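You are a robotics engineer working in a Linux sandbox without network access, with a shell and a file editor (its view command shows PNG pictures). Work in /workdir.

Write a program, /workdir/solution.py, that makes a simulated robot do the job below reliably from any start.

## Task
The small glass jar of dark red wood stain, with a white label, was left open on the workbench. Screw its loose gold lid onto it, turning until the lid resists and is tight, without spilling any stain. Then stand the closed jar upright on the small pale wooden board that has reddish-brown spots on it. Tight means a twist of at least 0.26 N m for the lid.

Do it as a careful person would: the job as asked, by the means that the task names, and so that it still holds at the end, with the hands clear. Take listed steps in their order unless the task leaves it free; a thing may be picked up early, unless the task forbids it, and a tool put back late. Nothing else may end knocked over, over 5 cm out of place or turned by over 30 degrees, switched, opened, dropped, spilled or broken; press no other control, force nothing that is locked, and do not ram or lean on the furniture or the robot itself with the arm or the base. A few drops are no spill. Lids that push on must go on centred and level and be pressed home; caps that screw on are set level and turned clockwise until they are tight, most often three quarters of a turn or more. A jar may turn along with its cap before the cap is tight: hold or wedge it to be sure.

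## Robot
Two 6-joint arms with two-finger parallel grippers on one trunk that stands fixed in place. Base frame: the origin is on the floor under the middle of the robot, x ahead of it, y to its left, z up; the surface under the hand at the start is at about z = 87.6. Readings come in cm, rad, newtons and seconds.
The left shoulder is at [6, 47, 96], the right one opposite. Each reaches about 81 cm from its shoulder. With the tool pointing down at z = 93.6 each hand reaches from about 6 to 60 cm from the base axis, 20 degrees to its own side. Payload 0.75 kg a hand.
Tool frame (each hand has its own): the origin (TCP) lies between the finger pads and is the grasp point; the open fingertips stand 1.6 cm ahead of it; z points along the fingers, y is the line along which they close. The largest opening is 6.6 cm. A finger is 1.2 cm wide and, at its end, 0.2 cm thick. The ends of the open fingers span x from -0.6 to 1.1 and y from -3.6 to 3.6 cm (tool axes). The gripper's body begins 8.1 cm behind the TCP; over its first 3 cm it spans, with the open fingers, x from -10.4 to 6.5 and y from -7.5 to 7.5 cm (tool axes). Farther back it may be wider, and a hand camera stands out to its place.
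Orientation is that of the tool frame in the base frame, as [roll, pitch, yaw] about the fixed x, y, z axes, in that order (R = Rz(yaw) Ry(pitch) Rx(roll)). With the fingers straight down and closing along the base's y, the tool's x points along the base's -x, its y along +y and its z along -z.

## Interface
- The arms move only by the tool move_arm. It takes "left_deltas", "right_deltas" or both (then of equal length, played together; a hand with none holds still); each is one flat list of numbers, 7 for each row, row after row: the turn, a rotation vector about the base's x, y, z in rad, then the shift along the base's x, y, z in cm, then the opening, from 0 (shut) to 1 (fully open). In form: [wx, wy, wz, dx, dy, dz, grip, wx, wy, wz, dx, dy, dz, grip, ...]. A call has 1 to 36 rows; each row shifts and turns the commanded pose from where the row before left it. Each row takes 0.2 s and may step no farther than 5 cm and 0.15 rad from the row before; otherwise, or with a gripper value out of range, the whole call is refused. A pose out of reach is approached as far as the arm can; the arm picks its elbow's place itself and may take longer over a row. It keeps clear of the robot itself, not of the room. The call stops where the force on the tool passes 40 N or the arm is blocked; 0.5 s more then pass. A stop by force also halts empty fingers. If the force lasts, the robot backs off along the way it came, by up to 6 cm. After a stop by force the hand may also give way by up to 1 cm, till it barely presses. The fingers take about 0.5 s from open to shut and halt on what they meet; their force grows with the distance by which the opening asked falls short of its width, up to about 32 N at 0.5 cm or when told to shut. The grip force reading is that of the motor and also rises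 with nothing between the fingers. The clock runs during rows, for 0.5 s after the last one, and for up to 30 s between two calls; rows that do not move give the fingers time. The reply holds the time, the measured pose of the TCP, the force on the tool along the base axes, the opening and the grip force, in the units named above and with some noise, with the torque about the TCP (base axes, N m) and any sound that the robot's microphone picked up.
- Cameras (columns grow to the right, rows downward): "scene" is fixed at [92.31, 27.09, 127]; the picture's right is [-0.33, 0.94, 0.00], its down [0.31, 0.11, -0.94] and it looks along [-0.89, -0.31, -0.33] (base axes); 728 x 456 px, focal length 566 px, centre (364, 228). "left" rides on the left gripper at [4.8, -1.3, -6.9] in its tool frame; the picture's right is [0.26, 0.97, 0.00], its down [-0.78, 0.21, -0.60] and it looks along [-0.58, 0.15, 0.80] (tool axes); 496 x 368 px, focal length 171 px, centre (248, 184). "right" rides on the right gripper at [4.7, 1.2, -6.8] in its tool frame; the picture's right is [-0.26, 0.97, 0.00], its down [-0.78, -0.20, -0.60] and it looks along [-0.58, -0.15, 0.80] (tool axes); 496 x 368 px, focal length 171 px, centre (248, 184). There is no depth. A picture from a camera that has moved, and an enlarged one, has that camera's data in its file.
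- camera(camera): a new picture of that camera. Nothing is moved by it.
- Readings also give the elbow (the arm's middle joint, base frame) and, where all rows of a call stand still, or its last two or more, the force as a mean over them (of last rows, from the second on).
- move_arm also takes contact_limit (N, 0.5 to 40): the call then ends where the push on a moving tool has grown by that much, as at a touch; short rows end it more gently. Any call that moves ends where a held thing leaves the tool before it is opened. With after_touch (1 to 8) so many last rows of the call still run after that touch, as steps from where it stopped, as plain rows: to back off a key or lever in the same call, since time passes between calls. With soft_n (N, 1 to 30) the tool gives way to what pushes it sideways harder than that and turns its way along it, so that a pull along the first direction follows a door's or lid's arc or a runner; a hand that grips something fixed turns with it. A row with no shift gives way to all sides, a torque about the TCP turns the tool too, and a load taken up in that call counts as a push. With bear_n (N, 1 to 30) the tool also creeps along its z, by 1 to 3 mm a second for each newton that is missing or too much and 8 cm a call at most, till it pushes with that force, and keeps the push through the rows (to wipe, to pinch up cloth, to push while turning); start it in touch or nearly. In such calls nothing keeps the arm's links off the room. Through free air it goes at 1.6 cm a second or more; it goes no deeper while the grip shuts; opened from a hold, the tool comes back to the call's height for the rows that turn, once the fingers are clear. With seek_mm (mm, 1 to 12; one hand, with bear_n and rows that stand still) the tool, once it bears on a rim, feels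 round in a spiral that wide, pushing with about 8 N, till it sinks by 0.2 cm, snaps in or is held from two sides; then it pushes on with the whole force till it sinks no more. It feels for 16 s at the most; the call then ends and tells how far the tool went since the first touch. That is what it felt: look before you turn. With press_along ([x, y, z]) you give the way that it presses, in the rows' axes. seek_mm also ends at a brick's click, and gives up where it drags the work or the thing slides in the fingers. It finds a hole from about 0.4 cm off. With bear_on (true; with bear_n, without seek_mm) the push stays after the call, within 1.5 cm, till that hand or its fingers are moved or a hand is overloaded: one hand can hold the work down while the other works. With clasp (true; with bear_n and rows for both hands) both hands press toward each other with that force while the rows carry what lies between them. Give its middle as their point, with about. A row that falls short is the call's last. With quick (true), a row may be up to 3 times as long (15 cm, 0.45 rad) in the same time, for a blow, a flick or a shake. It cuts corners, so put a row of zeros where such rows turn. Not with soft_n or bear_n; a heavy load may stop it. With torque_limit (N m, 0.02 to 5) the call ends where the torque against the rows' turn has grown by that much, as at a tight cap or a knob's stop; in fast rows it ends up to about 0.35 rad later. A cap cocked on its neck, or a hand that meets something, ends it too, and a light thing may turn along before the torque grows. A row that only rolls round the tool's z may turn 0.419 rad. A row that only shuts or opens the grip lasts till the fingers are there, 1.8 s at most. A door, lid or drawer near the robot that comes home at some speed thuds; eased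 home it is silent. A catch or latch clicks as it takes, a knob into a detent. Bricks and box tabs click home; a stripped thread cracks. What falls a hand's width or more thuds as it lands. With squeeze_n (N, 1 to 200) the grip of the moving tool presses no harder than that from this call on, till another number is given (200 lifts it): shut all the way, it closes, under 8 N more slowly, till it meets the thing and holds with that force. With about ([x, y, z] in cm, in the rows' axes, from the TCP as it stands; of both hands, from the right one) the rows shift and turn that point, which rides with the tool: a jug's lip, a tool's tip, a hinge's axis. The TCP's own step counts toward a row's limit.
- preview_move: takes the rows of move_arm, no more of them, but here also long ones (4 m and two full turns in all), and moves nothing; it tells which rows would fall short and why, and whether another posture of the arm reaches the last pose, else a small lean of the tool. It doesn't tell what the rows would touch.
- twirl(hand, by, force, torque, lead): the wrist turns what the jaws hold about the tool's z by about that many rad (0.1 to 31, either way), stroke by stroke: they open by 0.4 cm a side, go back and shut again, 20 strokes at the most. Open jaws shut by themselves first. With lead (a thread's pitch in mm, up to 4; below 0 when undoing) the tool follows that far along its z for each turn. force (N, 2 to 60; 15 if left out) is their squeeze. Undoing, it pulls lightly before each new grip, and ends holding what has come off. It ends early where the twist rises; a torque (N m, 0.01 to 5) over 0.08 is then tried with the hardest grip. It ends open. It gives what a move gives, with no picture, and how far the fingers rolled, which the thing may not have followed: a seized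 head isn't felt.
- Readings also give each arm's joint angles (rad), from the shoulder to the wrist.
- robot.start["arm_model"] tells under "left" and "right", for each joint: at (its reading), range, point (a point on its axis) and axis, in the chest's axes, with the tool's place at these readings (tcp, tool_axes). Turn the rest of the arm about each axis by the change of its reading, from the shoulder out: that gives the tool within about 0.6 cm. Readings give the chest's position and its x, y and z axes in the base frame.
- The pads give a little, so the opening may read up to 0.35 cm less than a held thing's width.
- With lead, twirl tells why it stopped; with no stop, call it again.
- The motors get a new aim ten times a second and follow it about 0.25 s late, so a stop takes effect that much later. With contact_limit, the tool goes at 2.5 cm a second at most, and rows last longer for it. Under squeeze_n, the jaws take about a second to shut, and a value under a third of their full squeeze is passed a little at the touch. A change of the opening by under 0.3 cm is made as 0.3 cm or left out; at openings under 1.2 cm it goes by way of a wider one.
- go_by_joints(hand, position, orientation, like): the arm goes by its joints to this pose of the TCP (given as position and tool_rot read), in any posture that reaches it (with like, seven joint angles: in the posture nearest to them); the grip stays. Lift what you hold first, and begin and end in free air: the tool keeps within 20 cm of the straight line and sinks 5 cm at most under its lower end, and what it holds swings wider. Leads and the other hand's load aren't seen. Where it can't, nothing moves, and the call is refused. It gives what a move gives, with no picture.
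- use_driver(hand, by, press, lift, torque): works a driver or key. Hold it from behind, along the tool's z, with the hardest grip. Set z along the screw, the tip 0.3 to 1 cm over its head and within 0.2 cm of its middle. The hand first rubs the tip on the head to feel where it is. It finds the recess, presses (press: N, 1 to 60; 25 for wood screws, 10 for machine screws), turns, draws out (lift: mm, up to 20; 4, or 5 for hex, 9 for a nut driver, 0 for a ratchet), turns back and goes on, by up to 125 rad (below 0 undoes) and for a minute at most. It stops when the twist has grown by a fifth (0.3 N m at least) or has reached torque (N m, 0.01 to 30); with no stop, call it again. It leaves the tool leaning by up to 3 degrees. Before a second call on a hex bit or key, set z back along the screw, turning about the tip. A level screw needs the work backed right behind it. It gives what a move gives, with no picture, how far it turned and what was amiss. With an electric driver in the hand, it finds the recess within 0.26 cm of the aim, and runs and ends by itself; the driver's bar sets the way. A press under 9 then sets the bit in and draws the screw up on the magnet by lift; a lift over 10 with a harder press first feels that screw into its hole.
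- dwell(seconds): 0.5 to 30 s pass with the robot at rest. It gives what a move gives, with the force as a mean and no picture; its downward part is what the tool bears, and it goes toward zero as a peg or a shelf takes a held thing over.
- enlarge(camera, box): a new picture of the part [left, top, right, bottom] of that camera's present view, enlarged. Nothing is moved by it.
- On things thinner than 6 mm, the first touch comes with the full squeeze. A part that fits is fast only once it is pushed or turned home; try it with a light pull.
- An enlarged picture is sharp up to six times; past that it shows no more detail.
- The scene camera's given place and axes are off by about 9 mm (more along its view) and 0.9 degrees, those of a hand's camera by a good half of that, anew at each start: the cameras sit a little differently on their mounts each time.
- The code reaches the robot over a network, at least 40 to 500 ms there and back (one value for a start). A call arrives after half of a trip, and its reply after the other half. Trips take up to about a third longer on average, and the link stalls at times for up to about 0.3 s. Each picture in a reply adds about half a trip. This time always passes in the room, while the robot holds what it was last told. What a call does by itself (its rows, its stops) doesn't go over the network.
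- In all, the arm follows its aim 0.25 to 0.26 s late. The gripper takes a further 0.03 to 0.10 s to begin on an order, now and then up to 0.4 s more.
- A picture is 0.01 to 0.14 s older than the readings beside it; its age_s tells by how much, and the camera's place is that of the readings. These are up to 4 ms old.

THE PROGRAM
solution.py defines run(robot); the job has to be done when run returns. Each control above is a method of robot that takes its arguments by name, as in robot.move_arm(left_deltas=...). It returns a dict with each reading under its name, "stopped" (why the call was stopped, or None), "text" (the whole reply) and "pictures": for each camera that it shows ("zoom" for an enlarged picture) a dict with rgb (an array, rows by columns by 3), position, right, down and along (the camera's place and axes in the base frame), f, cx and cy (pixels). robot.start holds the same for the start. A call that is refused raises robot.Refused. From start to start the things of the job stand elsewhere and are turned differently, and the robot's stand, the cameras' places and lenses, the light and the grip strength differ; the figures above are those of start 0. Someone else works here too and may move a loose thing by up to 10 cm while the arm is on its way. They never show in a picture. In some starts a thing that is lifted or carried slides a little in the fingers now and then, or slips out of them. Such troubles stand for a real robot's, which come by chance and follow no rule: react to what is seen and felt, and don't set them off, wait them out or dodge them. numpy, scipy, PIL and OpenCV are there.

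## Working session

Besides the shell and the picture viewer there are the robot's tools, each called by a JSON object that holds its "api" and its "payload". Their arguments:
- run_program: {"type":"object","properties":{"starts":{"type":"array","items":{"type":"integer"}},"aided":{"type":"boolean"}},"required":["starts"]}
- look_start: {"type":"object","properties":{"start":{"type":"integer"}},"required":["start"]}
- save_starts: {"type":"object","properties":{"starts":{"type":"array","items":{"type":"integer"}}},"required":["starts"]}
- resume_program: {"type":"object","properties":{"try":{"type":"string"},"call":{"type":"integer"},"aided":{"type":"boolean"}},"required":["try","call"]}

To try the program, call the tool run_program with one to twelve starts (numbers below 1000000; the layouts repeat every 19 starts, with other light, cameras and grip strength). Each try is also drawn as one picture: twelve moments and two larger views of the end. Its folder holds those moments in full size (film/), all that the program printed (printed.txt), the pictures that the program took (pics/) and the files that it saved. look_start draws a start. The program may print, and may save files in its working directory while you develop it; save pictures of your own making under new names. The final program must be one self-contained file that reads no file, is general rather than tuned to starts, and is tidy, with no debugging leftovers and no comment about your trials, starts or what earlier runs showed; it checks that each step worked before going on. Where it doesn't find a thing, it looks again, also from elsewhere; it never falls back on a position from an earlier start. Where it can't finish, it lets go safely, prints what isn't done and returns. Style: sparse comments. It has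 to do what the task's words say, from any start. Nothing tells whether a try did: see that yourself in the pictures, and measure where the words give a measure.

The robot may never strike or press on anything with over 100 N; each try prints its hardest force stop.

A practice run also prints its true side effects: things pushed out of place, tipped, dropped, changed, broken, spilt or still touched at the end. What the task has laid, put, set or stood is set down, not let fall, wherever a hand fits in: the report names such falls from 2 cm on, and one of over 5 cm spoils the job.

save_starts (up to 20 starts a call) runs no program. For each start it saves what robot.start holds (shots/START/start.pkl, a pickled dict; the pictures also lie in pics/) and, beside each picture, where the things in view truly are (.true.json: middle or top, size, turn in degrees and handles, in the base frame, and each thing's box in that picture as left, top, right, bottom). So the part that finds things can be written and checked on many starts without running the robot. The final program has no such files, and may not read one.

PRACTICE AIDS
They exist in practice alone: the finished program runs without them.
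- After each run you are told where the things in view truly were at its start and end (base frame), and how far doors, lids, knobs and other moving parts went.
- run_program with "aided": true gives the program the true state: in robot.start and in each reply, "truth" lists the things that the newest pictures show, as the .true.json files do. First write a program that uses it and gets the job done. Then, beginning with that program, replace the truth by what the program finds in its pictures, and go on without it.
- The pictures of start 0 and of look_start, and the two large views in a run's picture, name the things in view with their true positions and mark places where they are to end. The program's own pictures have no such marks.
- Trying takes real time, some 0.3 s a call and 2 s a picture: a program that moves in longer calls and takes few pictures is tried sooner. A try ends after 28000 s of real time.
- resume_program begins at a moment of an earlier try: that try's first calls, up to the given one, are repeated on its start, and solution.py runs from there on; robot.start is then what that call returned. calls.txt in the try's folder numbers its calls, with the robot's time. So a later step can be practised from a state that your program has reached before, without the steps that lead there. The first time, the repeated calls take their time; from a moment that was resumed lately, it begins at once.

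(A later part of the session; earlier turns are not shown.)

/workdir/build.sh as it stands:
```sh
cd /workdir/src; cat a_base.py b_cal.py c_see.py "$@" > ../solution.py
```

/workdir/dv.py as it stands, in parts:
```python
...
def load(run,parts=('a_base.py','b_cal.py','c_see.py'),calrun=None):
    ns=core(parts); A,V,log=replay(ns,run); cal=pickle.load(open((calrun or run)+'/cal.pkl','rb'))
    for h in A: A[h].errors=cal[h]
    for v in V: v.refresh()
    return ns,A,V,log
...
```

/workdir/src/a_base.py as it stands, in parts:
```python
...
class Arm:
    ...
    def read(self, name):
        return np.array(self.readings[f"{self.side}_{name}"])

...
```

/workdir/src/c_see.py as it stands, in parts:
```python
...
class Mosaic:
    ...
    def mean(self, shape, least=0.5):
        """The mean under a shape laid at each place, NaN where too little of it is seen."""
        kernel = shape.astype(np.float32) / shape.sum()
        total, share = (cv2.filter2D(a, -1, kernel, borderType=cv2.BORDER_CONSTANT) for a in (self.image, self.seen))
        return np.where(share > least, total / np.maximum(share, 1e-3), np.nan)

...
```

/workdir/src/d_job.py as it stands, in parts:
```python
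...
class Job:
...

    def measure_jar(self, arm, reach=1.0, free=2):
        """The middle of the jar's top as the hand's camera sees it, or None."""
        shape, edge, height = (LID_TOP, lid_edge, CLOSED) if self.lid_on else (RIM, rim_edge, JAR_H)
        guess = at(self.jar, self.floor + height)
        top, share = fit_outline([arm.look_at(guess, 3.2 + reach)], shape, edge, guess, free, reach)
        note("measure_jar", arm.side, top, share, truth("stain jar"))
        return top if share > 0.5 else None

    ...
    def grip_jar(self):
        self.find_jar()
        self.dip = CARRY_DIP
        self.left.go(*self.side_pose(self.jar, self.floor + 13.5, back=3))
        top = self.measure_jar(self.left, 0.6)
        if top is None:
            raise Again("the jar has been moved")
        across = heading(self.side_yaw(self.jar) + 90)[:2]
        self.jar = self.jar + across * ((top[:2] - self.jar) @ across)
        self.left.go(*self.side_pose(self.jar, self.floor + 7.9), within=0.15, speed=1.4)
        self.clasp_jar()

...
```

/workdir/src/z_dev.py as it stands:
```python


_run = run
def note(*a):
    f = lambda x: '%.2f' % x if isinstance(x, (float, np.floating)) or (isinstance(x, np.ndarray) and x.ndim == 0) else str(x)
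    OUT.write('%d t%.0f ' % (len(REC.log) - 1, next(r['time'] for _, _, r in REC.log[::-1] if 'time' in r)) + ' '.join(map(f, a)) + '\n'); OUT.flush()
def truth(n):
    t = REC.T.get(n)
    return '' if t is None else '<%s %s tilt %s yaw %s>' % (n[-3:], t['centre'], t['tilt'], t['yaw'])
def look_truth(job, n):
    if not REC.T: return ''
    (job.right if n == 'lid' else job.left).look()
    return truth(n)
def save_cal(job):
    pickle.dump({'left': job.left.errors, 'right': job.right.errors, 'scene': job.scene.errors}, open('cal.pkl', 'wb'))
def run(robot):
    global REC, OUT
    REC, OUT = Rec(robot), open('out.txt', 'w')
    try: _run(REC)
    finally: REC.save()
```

```bash
cd /workdir; for s in 0 4 5; do echo == $s; cat runs/012_start$s/printed.txt; grep -v "   go" runs/012_start$s/out.txt | cut -c1-170; done
```

```text
== 0
23 t25 spot_jar [35.2  5.8] 0.60
23 t25 spot_lid [ 38.6 -10. ] 0.73
23 t25 spot_board [36.6 19.8] 165 0.81
25 t57 measure_jar left [35.36  5.72 96.4 ] 0.95 <jar [35.5, 5.7, 92.0] tilt 0 yaw 47.0>
27 t58 measure_jar left [35.37  5.74 96.4 ] 0.74 <jar [35.5, 5.7, 92.0] tilt 0 yaw 47.0>
32 t65 clasp 5.85 32.40 <jar [35.5, 5.8, 92.0] tilt 0 yaw 47.0>
35 t67 carry [35.37  5.74] 1.30 5.88 <jar [35.5, 5.5, 92.0] tilt 1 yaw 49.0>
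37 t69 carry [33.19  0.97] 1.30 4.62 <jar [33.9, 1.1, 92.0] tilt 1 yaw 45.0>
39 t70 lowered [-0.01  0.01  2.5 ] <jar [33.9, 1.0, 92.1] tilt 2 yaw 45.0>
42 t75 again the jar slipped in the hand
44 t76 measure_jar left [33.38  1.17 96.4 ] 0.91 <jar [33.6, 1.1, 92.0] tilt 0 yaw 51.0>
46 t78 measure_jar left [33.42  1.15 96.4 ] 0.79 <jar [33.6, 1.1, 92.0] tilt 0 yaw 51.0>
51 t84 clasp 5.81 32.40 <jar [33.5, 1.1, 92.0] tilt 0 yaw 52.0>
54 t87 carry [33.39  1.17] 1.30 5.81 <jar [33.5, 1.1, 93.4] tilt 0 yaw 51.0>
56 t88 carry [31.  -3.8] 1.30 5.81 <jar [31.4, -3.7, 93.6] tilt 1 yaw 46.0>
58 t90 lowered [-0.    0.   -0.08] <jar [31.3, -3.9, 92.0] tilt 1 yaw 47.0>
63 t96 clasp 5.81 31.90 <jar [31.4, -4.0, 92.0] tilt 0 yaw 46.0>
65 t97 lowered [-0.    0.   -0.08] <jar [31.3, -4.0, 92.0] tilt 0 yaw 46.0>
67 t100 measure_lid [ 38.65 -10.08  89.1 ] 1.00 <lid [39.0, -10.0, 88.3] tilt 0 yaw -90.0>
69 t102 measure_lid [ 38.69 -10.08  89.1 ] 0.99 <lid [39.0, -10.0, 88.3] tilt 0 yaw -90.0>
72 t106 picked 4.85 32.20
75 t109 measure_jar right [31.09 -4.03 96.35] 0.98 <jar [31.4, -4.0, 92.0] tilt 0 yaw 46.0>
77 t111 lid in hand [-0.08 -0.01  0.21] 0.90 <lid [31.4, -4.0, 99.0] tilt 1 yaw -39.0>
78 t112 descent [-0.12 -0.11  2.28] [-0.29 -0.49]
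79 t114 descent [-0.06  0.02  1.66] [-0.07 -0.12]
80 t115 descent [0.   0.05 1.54] [0.01 0.12]
82 t118 seated [ 0.07 -0.01 -0.02] [ 0.39 -0.04] <lid [31.4, -4.0, 96.3] tilt 1 yaw -39.0> <jar [31.4, -4.0, 92.0] tilt 1 yaw 46.0>
84 t122 stroke 90.01 0.16 [31.03 -4.   97.14] [0.23 0.01] <lid [31.3, -4.1, 96.2] tilt 1 yaw -129.0> <jar [31.3, -4.0, 92.0] tilt 1 yaw 46.0>
89 t129 regrip [-0.   -0.02 -0.03] 9.32 0.93 <lid [31.3, -4.0, 96.2] tilt 0 yaw -129.0> <jar [31.4, -4.0, 92.0] tilt 0 yaw 46.0>
93 t137 stroke 89.68 0.06 [31.02 -4.07 96.93] [ 0.01 -0.24] <lid [31.3, -4.0, 96.1] tilt 1 yaw 141.0> <jar [31.3, -4.1, 92.0] tilt 1 yaw 46.0>
96 t142 regrip [-0.07 -0.03 -0.05] 9.20 0.93 <lid [31.3, -4.1, 96.1] tilt 0 yaw 141.0> <jar [31.3, -4.1, 92.0] tilt 0 yaw 46.0>
99 t150 stopped right stopped in row 15 (right hand): the torque grew by the amount asked; the commanded pose is now the measured on
100 t150 stroke 73.36 -0.30 [31.04 -4.11 97.19] [-0.3  -0.49] <lid [31.3, -4.1, 96.1] tilt 1 yaw 68.0> <jar [31.3, -4.1, 92.0] tilt 1 yaw 46.0>
108 t159 regrip [-0.08 -0.01 -0.  ] 9.16 0.93 <lid [31.3, -4.1, 96.1] tilt 1 yaw 68.0> <jar [31.3, -4.1, 92.0] tilt 1 yaw 46.0>
111 t163 finish 253.28 0.36 -0.06 4.96
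112 t164 finish 255.22 0.39 -0.25 4.96
113 t165 finish 256.96 0.41 -0.27 4.96
114 t166 finish 258.96 0.49 -0.28 4.96
120 t173 spot_board [36.6 20. ] 165 0.82
122 t180 carry [31.09 -4.03] 1.30 5.81 <jar [31.3, -4.1, 93.5] tilt 1 yaw 46.0>
124 t181 carry [32.31  1.31] 1.30 5.77 <jar [32.2, 1.1, 93.4] tilt 2 yaw 46.0>
126 t183 carry [33.54  6.65] 1.30 5.77 <jar [33.7, 6.7, 93.0] tilt 4 yaw 50.0>
128 t185 carry [34.76 11.99] 1.30 5.77 <jar [34.6, 11.9, 92.9] tilt 3 yaw 55.0>
129 t187 stopped left stopped in row 3 (left hand): the held thing left the tool; the commanded pose is now the measured one
130 t187 carry [34.76 11.99] 3.50 4.70 <jar [34.5, 11.9, 92.3] tilt 10 yaw 57.0>
132 t189 lowered [-0.02  0.02  3.68] <jar [34.6, 11.8, 92.3] tilt 9 yaw 56.0>
135 t194 again the jar slipped in the hand
139 t198 measure_jar left [35.18 11.47 96.75] 0.97 <jar [35.2, 11.5, 92.0] tilt 0 yaw 56.0>
141 t199 measure_jar left [35.06 11.48 96.75] 0.91 <jar [35.2, 11.5, 92.0] tilt 0 yaw 56.0>
148 t208 clasp 5.77 31.80 <jar [35.2, 11.5, 92.0] tilt 0 yaw 56.0>
150 t208 spot_board [36.6 20. ] 165 0.64
152 t214 carry [35.17 11.44] 1.30 5.77 <jar [35.2, 11.4, 93.0] tilt 1 yaw 55.0>
154 t216 carry [35.21 11.66] 3.50 5.77 <jar [35.2, 11.5, 95.6] tilt 1 yaw 55.0>
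156 t218 carry [36.6 20. ] 3.50 5.77 <jar [36.7, 19.8, 95.2] tilt 2 yaw 65.0>
158 t218 spot_board [36.6 19.8] 165 0.60
160 t225 lowered [-0.01  0.01  0.51] <jar [36.9, 19.8, 94.0] tilt 0 yaw 64.0>
165 t232 measure_jar left [37.01 19.81 98.75] 0.93 <jar [36.9, 19.8, 94.0] tilt 0 yaw 64.0>
165 t232 final [0.41 0.01] -3.38
== 4
23 t31 spot_jar [41.4 -1. ] 0.54
23 t31 spot_lid [ 33.8 -14.8] 0.71
23 t31 spot_board [29.  10.8] 80 0.82
25 t64 measure_jar left [41.69 -0.96 96.4 ] 0.89 <jar [41.7, -1.0, 92.0] tilt 0 yaw 141.0>
27 t66 measure_jar left [41.95 -1.06 96.4 ] 0.52 <jar [41.7, -1.0, 92.0] tilt 0 yaw 141.0>
32 t74 clasp 5.77 33.20 <jar [41.7, -1.1, 92.0] tilt 0 yaw 141.0>
35 t77 carry [41.7  -0.95] 1.30 5.77 <jar [41.6, -0.9, 92.8] tilt 0 yaw 142.0>
37 t80 carry [35.28 -1.9 ] 1.30 5.77 <jar [35.2, -1.9, 93.2] tilt 1 yaw 135.0>
39 t82 carry [35.28 -1.9 ] 3.50 5.77 <jar [35.2, -1.9, 95.1] tilt 1 yaw 135.0>
41 t84 carry [27.8 -3. ] 3.50 5.77 <jar [27.8, -2.9, 95.5] tilt 0 yaw 128.0>
43 t88 lowered [-0.    0.01  0.24] <jar [27.8, -3.2, 92.0] tilt 1 yaw 128.0>
48 t95 clasp 5.77 32.80 <jar [27.8, -3.2, 92.0] tilt 0 yaw 128.0>
50 t97 lowered [-0.    0.    0.01] <jar [27.8, -3.2, 92.0] tilt 0 yaw 128.0>
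52 t100 measure_lid [ 33.95 -14.97  89.1 ] 1.00 <lid [34.0, -15.0, 88.3] tilt 0 yaw -90.0>
54 t102 measure_lid [ 33.97 -14.99  89.1 ] 1.00 <lid [34.0, -15.0, 88.3] tilt 0 yaw -90.0>
57 t107 picked 4.87 33.30
60 t111 measure_jar right [27.8  -3.29 96.36] 0.97 <jar [27.9, -3.3, 92.0] tilt 0 yaw 128.0>
63 t115 lid in hand [ 0.01 -0.01  0.39] 0.84 <lid [27.8, -3.3, 99.6] tilt 0 yaw -17.0>
64 t117 descent [-0.01  0.06  2.64] [0.24 0.11]
65 t118 descent [-0.03 -0.01  2.21] [-0.08 -0.13]
66 t120 descent [0.02 0.03 1.37] [0.12 0.09]
68 t123 seated [ 0.02 -0.01 -0.07] [0.19 0.33] <lid [27.9, -3.3, 96.3] tilt 0 yaw -17.0> <jar [27.9, -3.3, 92.0] tilt 0 yaw 128.0>
70 t129 stroke 89.00 0.16 [27.85 -3.3  97.26] [-0.08  0.58] <lid [27.9, -3.3, 96.2] tilt 0 yaw -106.0> <jar [27.9, -3.3, 92.0] tilt 0 yaw 128.0>
74 t137 regrip [ 0.04 -0.03 -0.05] 9.30 0.95 <lid [27.9, -3.3, 96.2] tilt 0 yaw -106.0> <jar [27.9, -3.3, 92.0] tilt 0 yaw 128.0>
78 t145 stroke 89.07 0.15 [27.74 -3.35 97.03] [-0.16  0.04] <lid [27.8, -3.4, 96.1] tilt 0 yaw 165.0> <jar [27.8, -3.4, 92.0] tilt 0 yaw 128.0>
81 t151 regrip [-0.07 -0.12 -0.04] 9.21 0.95 <lid [27.8, -3.4, 96.1] tilt 0 yaw 165.0> <jar [27.8, -3.4, 92.0] tilt 0 yaw 128.0>
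84 t160 stopped right stopped in row 15 (right hand): the torque grew by the amount asked; the commanded pose is now the measured on
85 t160 stroke 74.54 -0.35 [27.82 -3.48 97.27] [ 0.17 -0.15] <lid [27.8, -3.4, 96.0] tilt 0 yaw 90.0> <jar [27.8, -3.4, 92.0] tilt 0 yaw 128.0>
93 t171 regrip [-0.04 -0.07 -0.04] 9.13 0.92 <lid [27.8, -3.4, 96.0] tilt 0 yaw 90.0> <jar [27.8, -3.4, 92.0] tilt 0 yaw 128.0>
96 t175 finish 252.93 0.27 0.02 4.93
97 t176 finish 254.59 0.36 -0.20 4.93
98 t178 finish 256.48 0.44 -0.23 4.93
99 t179 finish 258.58 0.45 -0.22 4.93
100 t180 finish 259.97 0.47 -0.30 4.93
101 t181 finish 262.10 0.49 -0.33 4.93
107 t190 spot_board [28.6 10.8] 75 0.67
109 t196 carry [27.8  -3.29] 1.30 5.77 <jar [27.8, -3.3, 93.3] tilt 0 yaw 128.0>
111 t198 carry [27.86 -2.21] 1.30 5.77 <jar [27.8, -2.1, 93.3] tilt 1 yaw 129.0>
113 t201 carry [27.86 -2.21] 3.50 4.96 <jar [27.7, -2.2, 92.2] tilt 0 yaw 129.0>
115 t204 lowered [-0.01  0.01  3.29] <jar [27.7, -2.5, 92.0] tilt 1 yaw 129.0>
118 t209 again the jar slipped in the hand
122 t213 measure_jar left [27.72 -2.52 96.75] 0.96 <jar [27.7, -2.5, 92.0] tilt 0 yaw 129.0>
124 t216 measure_jar left [27.77 -2.55 96.75] 0.88 <jar [27.7, -2.5, 92.0] tilt 0 yaw 129.0>
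129 t223 clasp 5.77 32.70 <jar [27.7, -2.5, 92.0] tilt 0 yaw 129.0>
131 t223 spot_board [28.6 10.8] 75 0.64
134 t231 carry [27.72 -2.52] 1.30 5.77 <jar [27.6, -2.5, 93.0] tilt 1 yaw 129.0>
136 t233 carry [27.75 -2.18] 3.50 5.77 <jar [27.7, -2.0, 95.2] tilt 0 yaw 129.0>
139 t238 carry [28.6 10.8] 3.50 5.77 <jar [28.5, 11.0, 94.6] tilt 3 yaw 137.0>
141 t238 spot_board [28.6 10.8] 80 0.55
143 t245 lowered [-0.01  0.01  0.82] <jar [28.6, 10.8, 94.0] tilt 0 yaw 137.0>
148 t253 measure_jar left [28.69 10.78 98.75] 0.93 <jar [28.6, 10.8, 94.0] tilt 0 yaw 137.0>
148 t253 final [ 0.09 -0.02] -3.41
== 5
23 t27 spot_jar [43.6 -3.8] 0.53
23 t27 spot_lid [33.6 -9.8] 0.88
23 t27 spot_board [36.4 29.8] 105 0.90
25 t60 measure_jar left [43.85 -3.82 96.4 ] 0.86 <jar [44.1, -4.0, 92.0] tilt 0 yaw 122.0>
28 t62 measure_jar left [44.17 -3.88 96.4 ] 0.51 <jar [44.1, -4.0, 92.0] tilt 0 yaw 122.0>
34 t70 clasp 5.89 29.00 <jar [44.1, -4.0, 92.0] tilt 0 yaw 122.0>
38 t74 carry [43.88 -3.75] 1.30 5.89 <jar [44.1, -4.0, 93.1] tilt 0 yaw 122.0>
40 t76 carry [39.14 -3.3 ] 1.30 5.89 <jar [39.2, -3.4, 93.0] tilt 0 yaw 118.0>
42 t78 carry [34.4  -2.84] 1.30 5.89 <jar [34.6, -3.0, 93.2] tilt 0 yaw 115.0>
44 t79 carry [34.4  -2.84] 3.50 5.89 <jar [34.6, -2.9, 94.9] tilt 1 yaw 115.0>
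46 t81 carry [27.8 -2.2] 3.50 5.89 <jar [28.0, -2.4, 95.5] tilt 0 yaw 109.0>
48 t84 lowered [-0.    0.01  0.34] <jar [27.9, -2.4, 92.0] tilt 0 yaw 109.0>
52 t90 clasp 5.89 28.60 <jar [27.9, -2.5, 92.0] tilt 0 yaw 109.0>
54 t91 lowered [-0.    0.01  0.36] <jar [27.9, -2.5, 92.0] tilt 0 yaw 109.0>
56 t94 measure_lid [33.6  -9.93 89.1 ] 1.00 <lid [34.0, -10.0, 88.3] tilt 0 yaw -90.0>
58 t96 measure_lid [ 33.61 -10.    89.1 ] 1.00 <lid [34.0, -10.0, 88.3] tilt 0 yaw -90.0>
61 t100 picked 4.95 29.40
64 t104 measure_jar right [27.63 -2.57 96.44] 0.91 <jar [28.0, -2.7, 92.0] tilt 0 yaw 109.0>
66 t106 lid in hand [ 0.05 -0.02  0.07] 0.93 <lid [27.9, -2.8, 100.2] tilt 1 yaw -30.0>
67 t108 descent [-0.02  0.12  2.54] [ 0.   -0.04]
68 t110 descent [ 0.1  -0.02  1.83] [ 0.02 -0.15]
69 t111 descent [-0.1  -0.01  1.05] [-0.28 -0.12]
71 t113 seated [-0.01 -0.    0.12] [0.28 0.11] <lid [28.0, -2.7, 96.4] tilt 3 yaw -30.0> <jar [28.0, -2.7, 92.0] tilt 0 yaw 109.0>
73 t119 stroke 89.40 0.11 [27.68 -2.67 97.07] [0.22 0.12] <lid [28.0, -2.7, 96.2] tilt 0 yaw -119.0> <jar [28.0, -2.7, 92.0] tilt 0 yaw 109.0>
81 t129 regrip [ 0.05 -0.05  0.03] 9.38 0.93 <lid [28.0, -2.7, 96.2] tilt 0 yaw -119.0> <jar [28.0, -2.7, 92.0] tilt 0 yaw 109.0>
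85 t138 stroke 89.52 0.08 [27.66 -2.63 96.95] [ 0.1  -0.29] <lid [28.0, -2.8, 96.1] tilt 0 yaw 151.0> <jar [28.0, -2.8, 92.0] tilt 0 yaw 109.0>
89 t144 regrip [ 0.07 -0.1   0.02] 9.27 0.93 <lid [28.0, -2.8, 96.1] tilt 0 yaw 151.0> <jar [28.0, -2.8, 92.0] tilt 0 yaw 109.0>
93 t153 stroke 89.23 0.24 [27.68 -2.66 96.99] [0.3  0.02] <lid [28.0, -2.8, 96.0] tilt 0 yaw 62.0> <jar [28.0, -2.8, 92.0] tilt 0 yaw 108.0>
96 t158 regrip [ 0.06 -0.07  0.02] 9.17 0.91 <lid [28.1, -2.8, 96.0] tilt 0 yaw 62.0> <jar [28.1, -2.8, 92.0] tilt 0 yaw 108.0>
99 t162 stopped right stopped in row 3 (right hand): the torque grew by the amount asked; the commanded pose is now the measured one
100 t162 stroke 7.21 -0.38 [27.64 -2.63 96.82] [-0.21 -0.27] <lid [28.1, -2.7, 96.0] tilt 0 yaw 55.0> <jar [28.1, -2.7, 92.0] tilt 0 yaw 108.0>
108 t170 regrip [ 0.02 -0.06  0.08] 9.23 0.69 <lid [28.1, -2.7, 96.0] tilt 0 yaw 55.0> <jar [28.1, -2.7, 92.0] tilt 0 yaw 108.0>
111 t175 finish 275.72 0.35 -0.15 4.91
112 t176 finish 277.63 0.45 -0.29 4.91
113 t177 finish 279.28 0.48 -0.30 4.91
119 t184 spot_board [36.4 29.8] 105 0.89
121 t191 carry [27.63 -2.57] 1.30 5.85 <jar [27.9, -2.8, 93.3] tilt 0 yaw 108.0>
125 t196 carry [29.28  3.51] 1.30 5.85 <jar [29.3, 3.3, 93.1] tilt 1 yaw 113.0>
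128 t199 carry [30.93  9.6 ] 1.30 5.85 <jar [31.1, 9.5, 92.9] tilt 1 yaw 118.0>
130 t201 carry [32.58 15.69] 1.30 5.85 <jar [32.7, 15.5, 93.1] tilt 1 yaw 125.0>
132 t202 carry [32.58 15.69] 3.50 5.85 <jar [32.8, 15.4, 95.2] tilt 0 yaw 125.0>
134 t206 carry [36.4 29.8] 3.50 5.85 <jar [36.7, 29.5, 95.7] tilt 1 yaw 145.0>
136 t206 spot_board [36.4 29.8] 105 0.56
138 t213 lowered [-0.01  0.    0.23] <jar [36.8, 29.3, 94.0] tilt 0 yaw 144.0>
143 t220 measure_jar left [36.4  29.54 98.75] 1.00 <jar [36.7, 29.3, 94.0] tilt 0 yaw 144.0>
143 t220 final [-0.   -0.26] -3.43
```

```bash
cd /workdir; export OMP_NUM_THREADS=1; cat > t_fr.py <<'E'
from dv import *
for run in sys.argv[1:]:
    log=pickle.load(open(run+'/log.pkl','rb')); q0=log[0][2]['right_joint angles'][6]; F=[]; N=[]; last=None
    for i,(n,k,r) in enumerate(log[1:],1):
        if 'right_joint angles' not in r: continue
        q=r['right_joint angles'][6]; T=r['right_ft_torque'][2]
        if 'right_deltas' in k and abs(q-q0)>.1 and r['right_finger_gap']>5.5: F.append(np.sign(q-q0)*T)
        if 'right_deltas' not in k and last is not None: N.append(T-last)
        last=T; q0=q
    print(run,'friction %.3f sd %.3f n %d'%(np.mean(F),np.std(F),len(F)),'noise %.3f'%(np.std(N)/2**.5),np.array(F))
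E
python3 t_fr.py runs/012_* runs/011_start1; for s in 0 2 3 4 5 6; do grep -E "finish|stroke" runs/012_start$s/out.txt | awk '{printf "%s %s %s %s | ", substr($3,1,1),$4,$5,($3=="finish"?$6:"")}'; echo; done; python3 -c "
import pickle
log=pickle.load(open('runs/012_start4/log.pkl','rb')); print(log[101][2]['text']); print(log[84][2]['text'])"
```

```text
runs/012_start0 friction 0.045 sd 0.026 n 11 noise 0.024 [ 0.04  0.04  0.01  0.08  0.06  0.07  0.07  0.06  0.06  0.01 -0.  ]
runs/012_start2 friction 0.040 sd 0.015 n 11 noise 0.023 [0.01 0.05 0.05 0.04 0.05 0.03 0.03 0.07 0.04 0.03 0.04]
runs/012_start3 friction 0.028 sd 0.027 n 10 noise 0.026 [ 0.01  0.04  0.02  0.02  0.05  0.05  0.07  0.05 -0.02 -0.01]
runs/012_start4 friction 0.043 sd 0.026 n 12 noise 0.018 [ 0.05  0.06  0.04 -0.    0.03 -0.01  0.07  0.05  0.03  0.07  0.04  0.08]
runs/012_start5 friction 0.037 sd 0.031 n 12 noise 0.017 [ 0.07  0.07  0.04 -0.03  0.03 -0.01  0.02  0.06  0.07  0.02  0.06  0.05]
runs/012_start6 friction 0.035 sd 0.022 n 10 noise 0.024 [ 0.06  0.03 -0.01  0.01  0.03  0.06  0.05  0.04  0.02  0.06]
runs/011_start1 friction 0.045 sd 0.025 n 10 noise 0.023 [0.04 0.01 0.08 0.05 0.09 0.03 0.03 0.05 0.06 0.01]
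s 90.01 0.16  | s 89.68 0.06  | s 73.36 -0.30  | f 253.28 0.36 -0.06 | f 255.22 0.39 -0.25 | f 256.96 0.41 -0.27 | f 258.96 0.49 -0.28 | 
s 89.11 0.11  | s 89.28 0.11  | s 76.09 -0.37  | f 254.71 0.26 -0.05 | f 256.12 0.42 -0.21 | f 258.31 0.45 -0.37 | f 259.84 0.49 -0.25 | 
s 89.44 0.12  | s 89.38 0.07  | s 74.98 -0.25  | f 253.94 0.36 -0.20 | f 256.00 0.38 -0.19 | f 257.75 0.42 -0.20 | f 259.81 0.45 -0.19 | f 261.50 0.51 -0.64 | 
s 89.00 0.16  | s 89.07 0.15  | s 74.54 -0.35  | f 252.93 0.27 0.02 | f 254.59 0.36 -0.20 | f 256.48 0.44 -0.23 | f 258.58 0.45 -0.22 | f 259.97 0.47 -0.30 | f 262.10 0.49 -0.33 | 
s 89.40 0.11  | s 89.52 0.08  | s 89.23 0.24  | s 7.21 -0.38  | f 275.72 0.35 -0.15 | f 277.63 0.45 -0.29 | f 279.28 0.48 -0.30 | 
s 88.92 0.13  | s 89.18 0.07  | s 84.16 -0.33  | f 262.38 0.31 -0.17 | f 264.54 0.39 -0.24 | f 266.38 0.43 -0.27 | f 268.03 0.46 -0.26 | f 269.65 0.51 -0.23 | 
time: 181.0
left_position: [28.29, -2.32, 93.23]
left_tool_rot: [3.1, 1.335, 2.496]
left_force: [0.5, 0.0, 0.9]
left_ft_torque: [0.1, 0.11, -0.33]
left_finger_gap: 5.77
left_finger_force: 32.9
left_joint angles: [1.408, 0.464, 0.0, 1.944, -2.025, 0.897, 2.463]
left_elbow: [8.99, 28.49, 120.19]
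right_position: [27.92, -3.67, 97.33]
right_tool_rot: [3.126, -0.015, 3.126]
right_force: [4.4, 6.5, 1.9]
right_ft_torque: [-0.31, 0.01, 0.49]
right_finger_gap: 4.93
right_finger_force: 33.0
right_joint angles: [1.094, 0.456, 0.0, 1.215, 0.023, 1.464, 1.107]
right_elbow: [14.49, -30.48, 120.3]
right joints allow a turn about the tool's z of: [1.92, -4.189]
chest position: [0.01, -0.01, 96.0]
chest axes: [[1.0, 0.0, 0.0], [0.0, 1.0, 0.0], [0.0, 0.0, 1.0]]
time: 160.0
left_position: [28.32, -2.28, 93.22]
left_tool_rot: [3.124, 1.333, 2.526]
left_force: [-0.7, 0.3, 1.5]
left_ft_torque: [0.23, 0.19, 0.07]
left_finger_gap: 5.77
left_finger_force: 33.0
left_joint angles: [1.408, 0.463, 0.0, 1.944, -2.021, 0.897, 2.466]
left_elbow: [8.99, 28.49, 120.19]
right_position: [27.94, -3.72, 97.32]
right_tool_rot: [-3.126, -0.014, 1.991]
right_force: [-1.4, -3.6, -0.2]
right_ft_torque: [0.12, 0.03, -0.35]
right_finger_gap: 4.9
right_finger_force: 33.3
right_joint angles: [1.093, 0.463, 0.0, 1.204, 0.023, 1.477, 2.239]
right_elbow: [14.58, -30.4, 120.2]
right joints allow a turn about the tool's z of: [0.698, -5.236]
chest position: [-0.0, -0.01, 96.0]
chest axes: [[1.0, 0.0, 0.0001], [0.0, 1.0, 0.0], [-0.0001, 0.0, 1.0]]
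stopped in row 15 (right hand): the torque grew by the amount asked; the commanded pose is now the measured one
```

```bash
cd /workdir; python3 - <<'E'
p='src/d_job.py'; s=open(p).read()
s=s.replace("def measure_jar(self, arm, reach=1.0, free=2):","def measure_jar(self, arm, reach=1.0, free=2, least=0.5):")
s=s.replace("return top if share > 0.5 else None","return top if share > least else None")
s=s.replace("top = self.measure_jar(self.left, 0.6)","top = self.measure_jar(self.left, 0.6, least=0.33)")
open(p,'w').write(s)
E
sh build.sh d_job.py dev_rec.py z_dev.py
```

```text
(no output)
```

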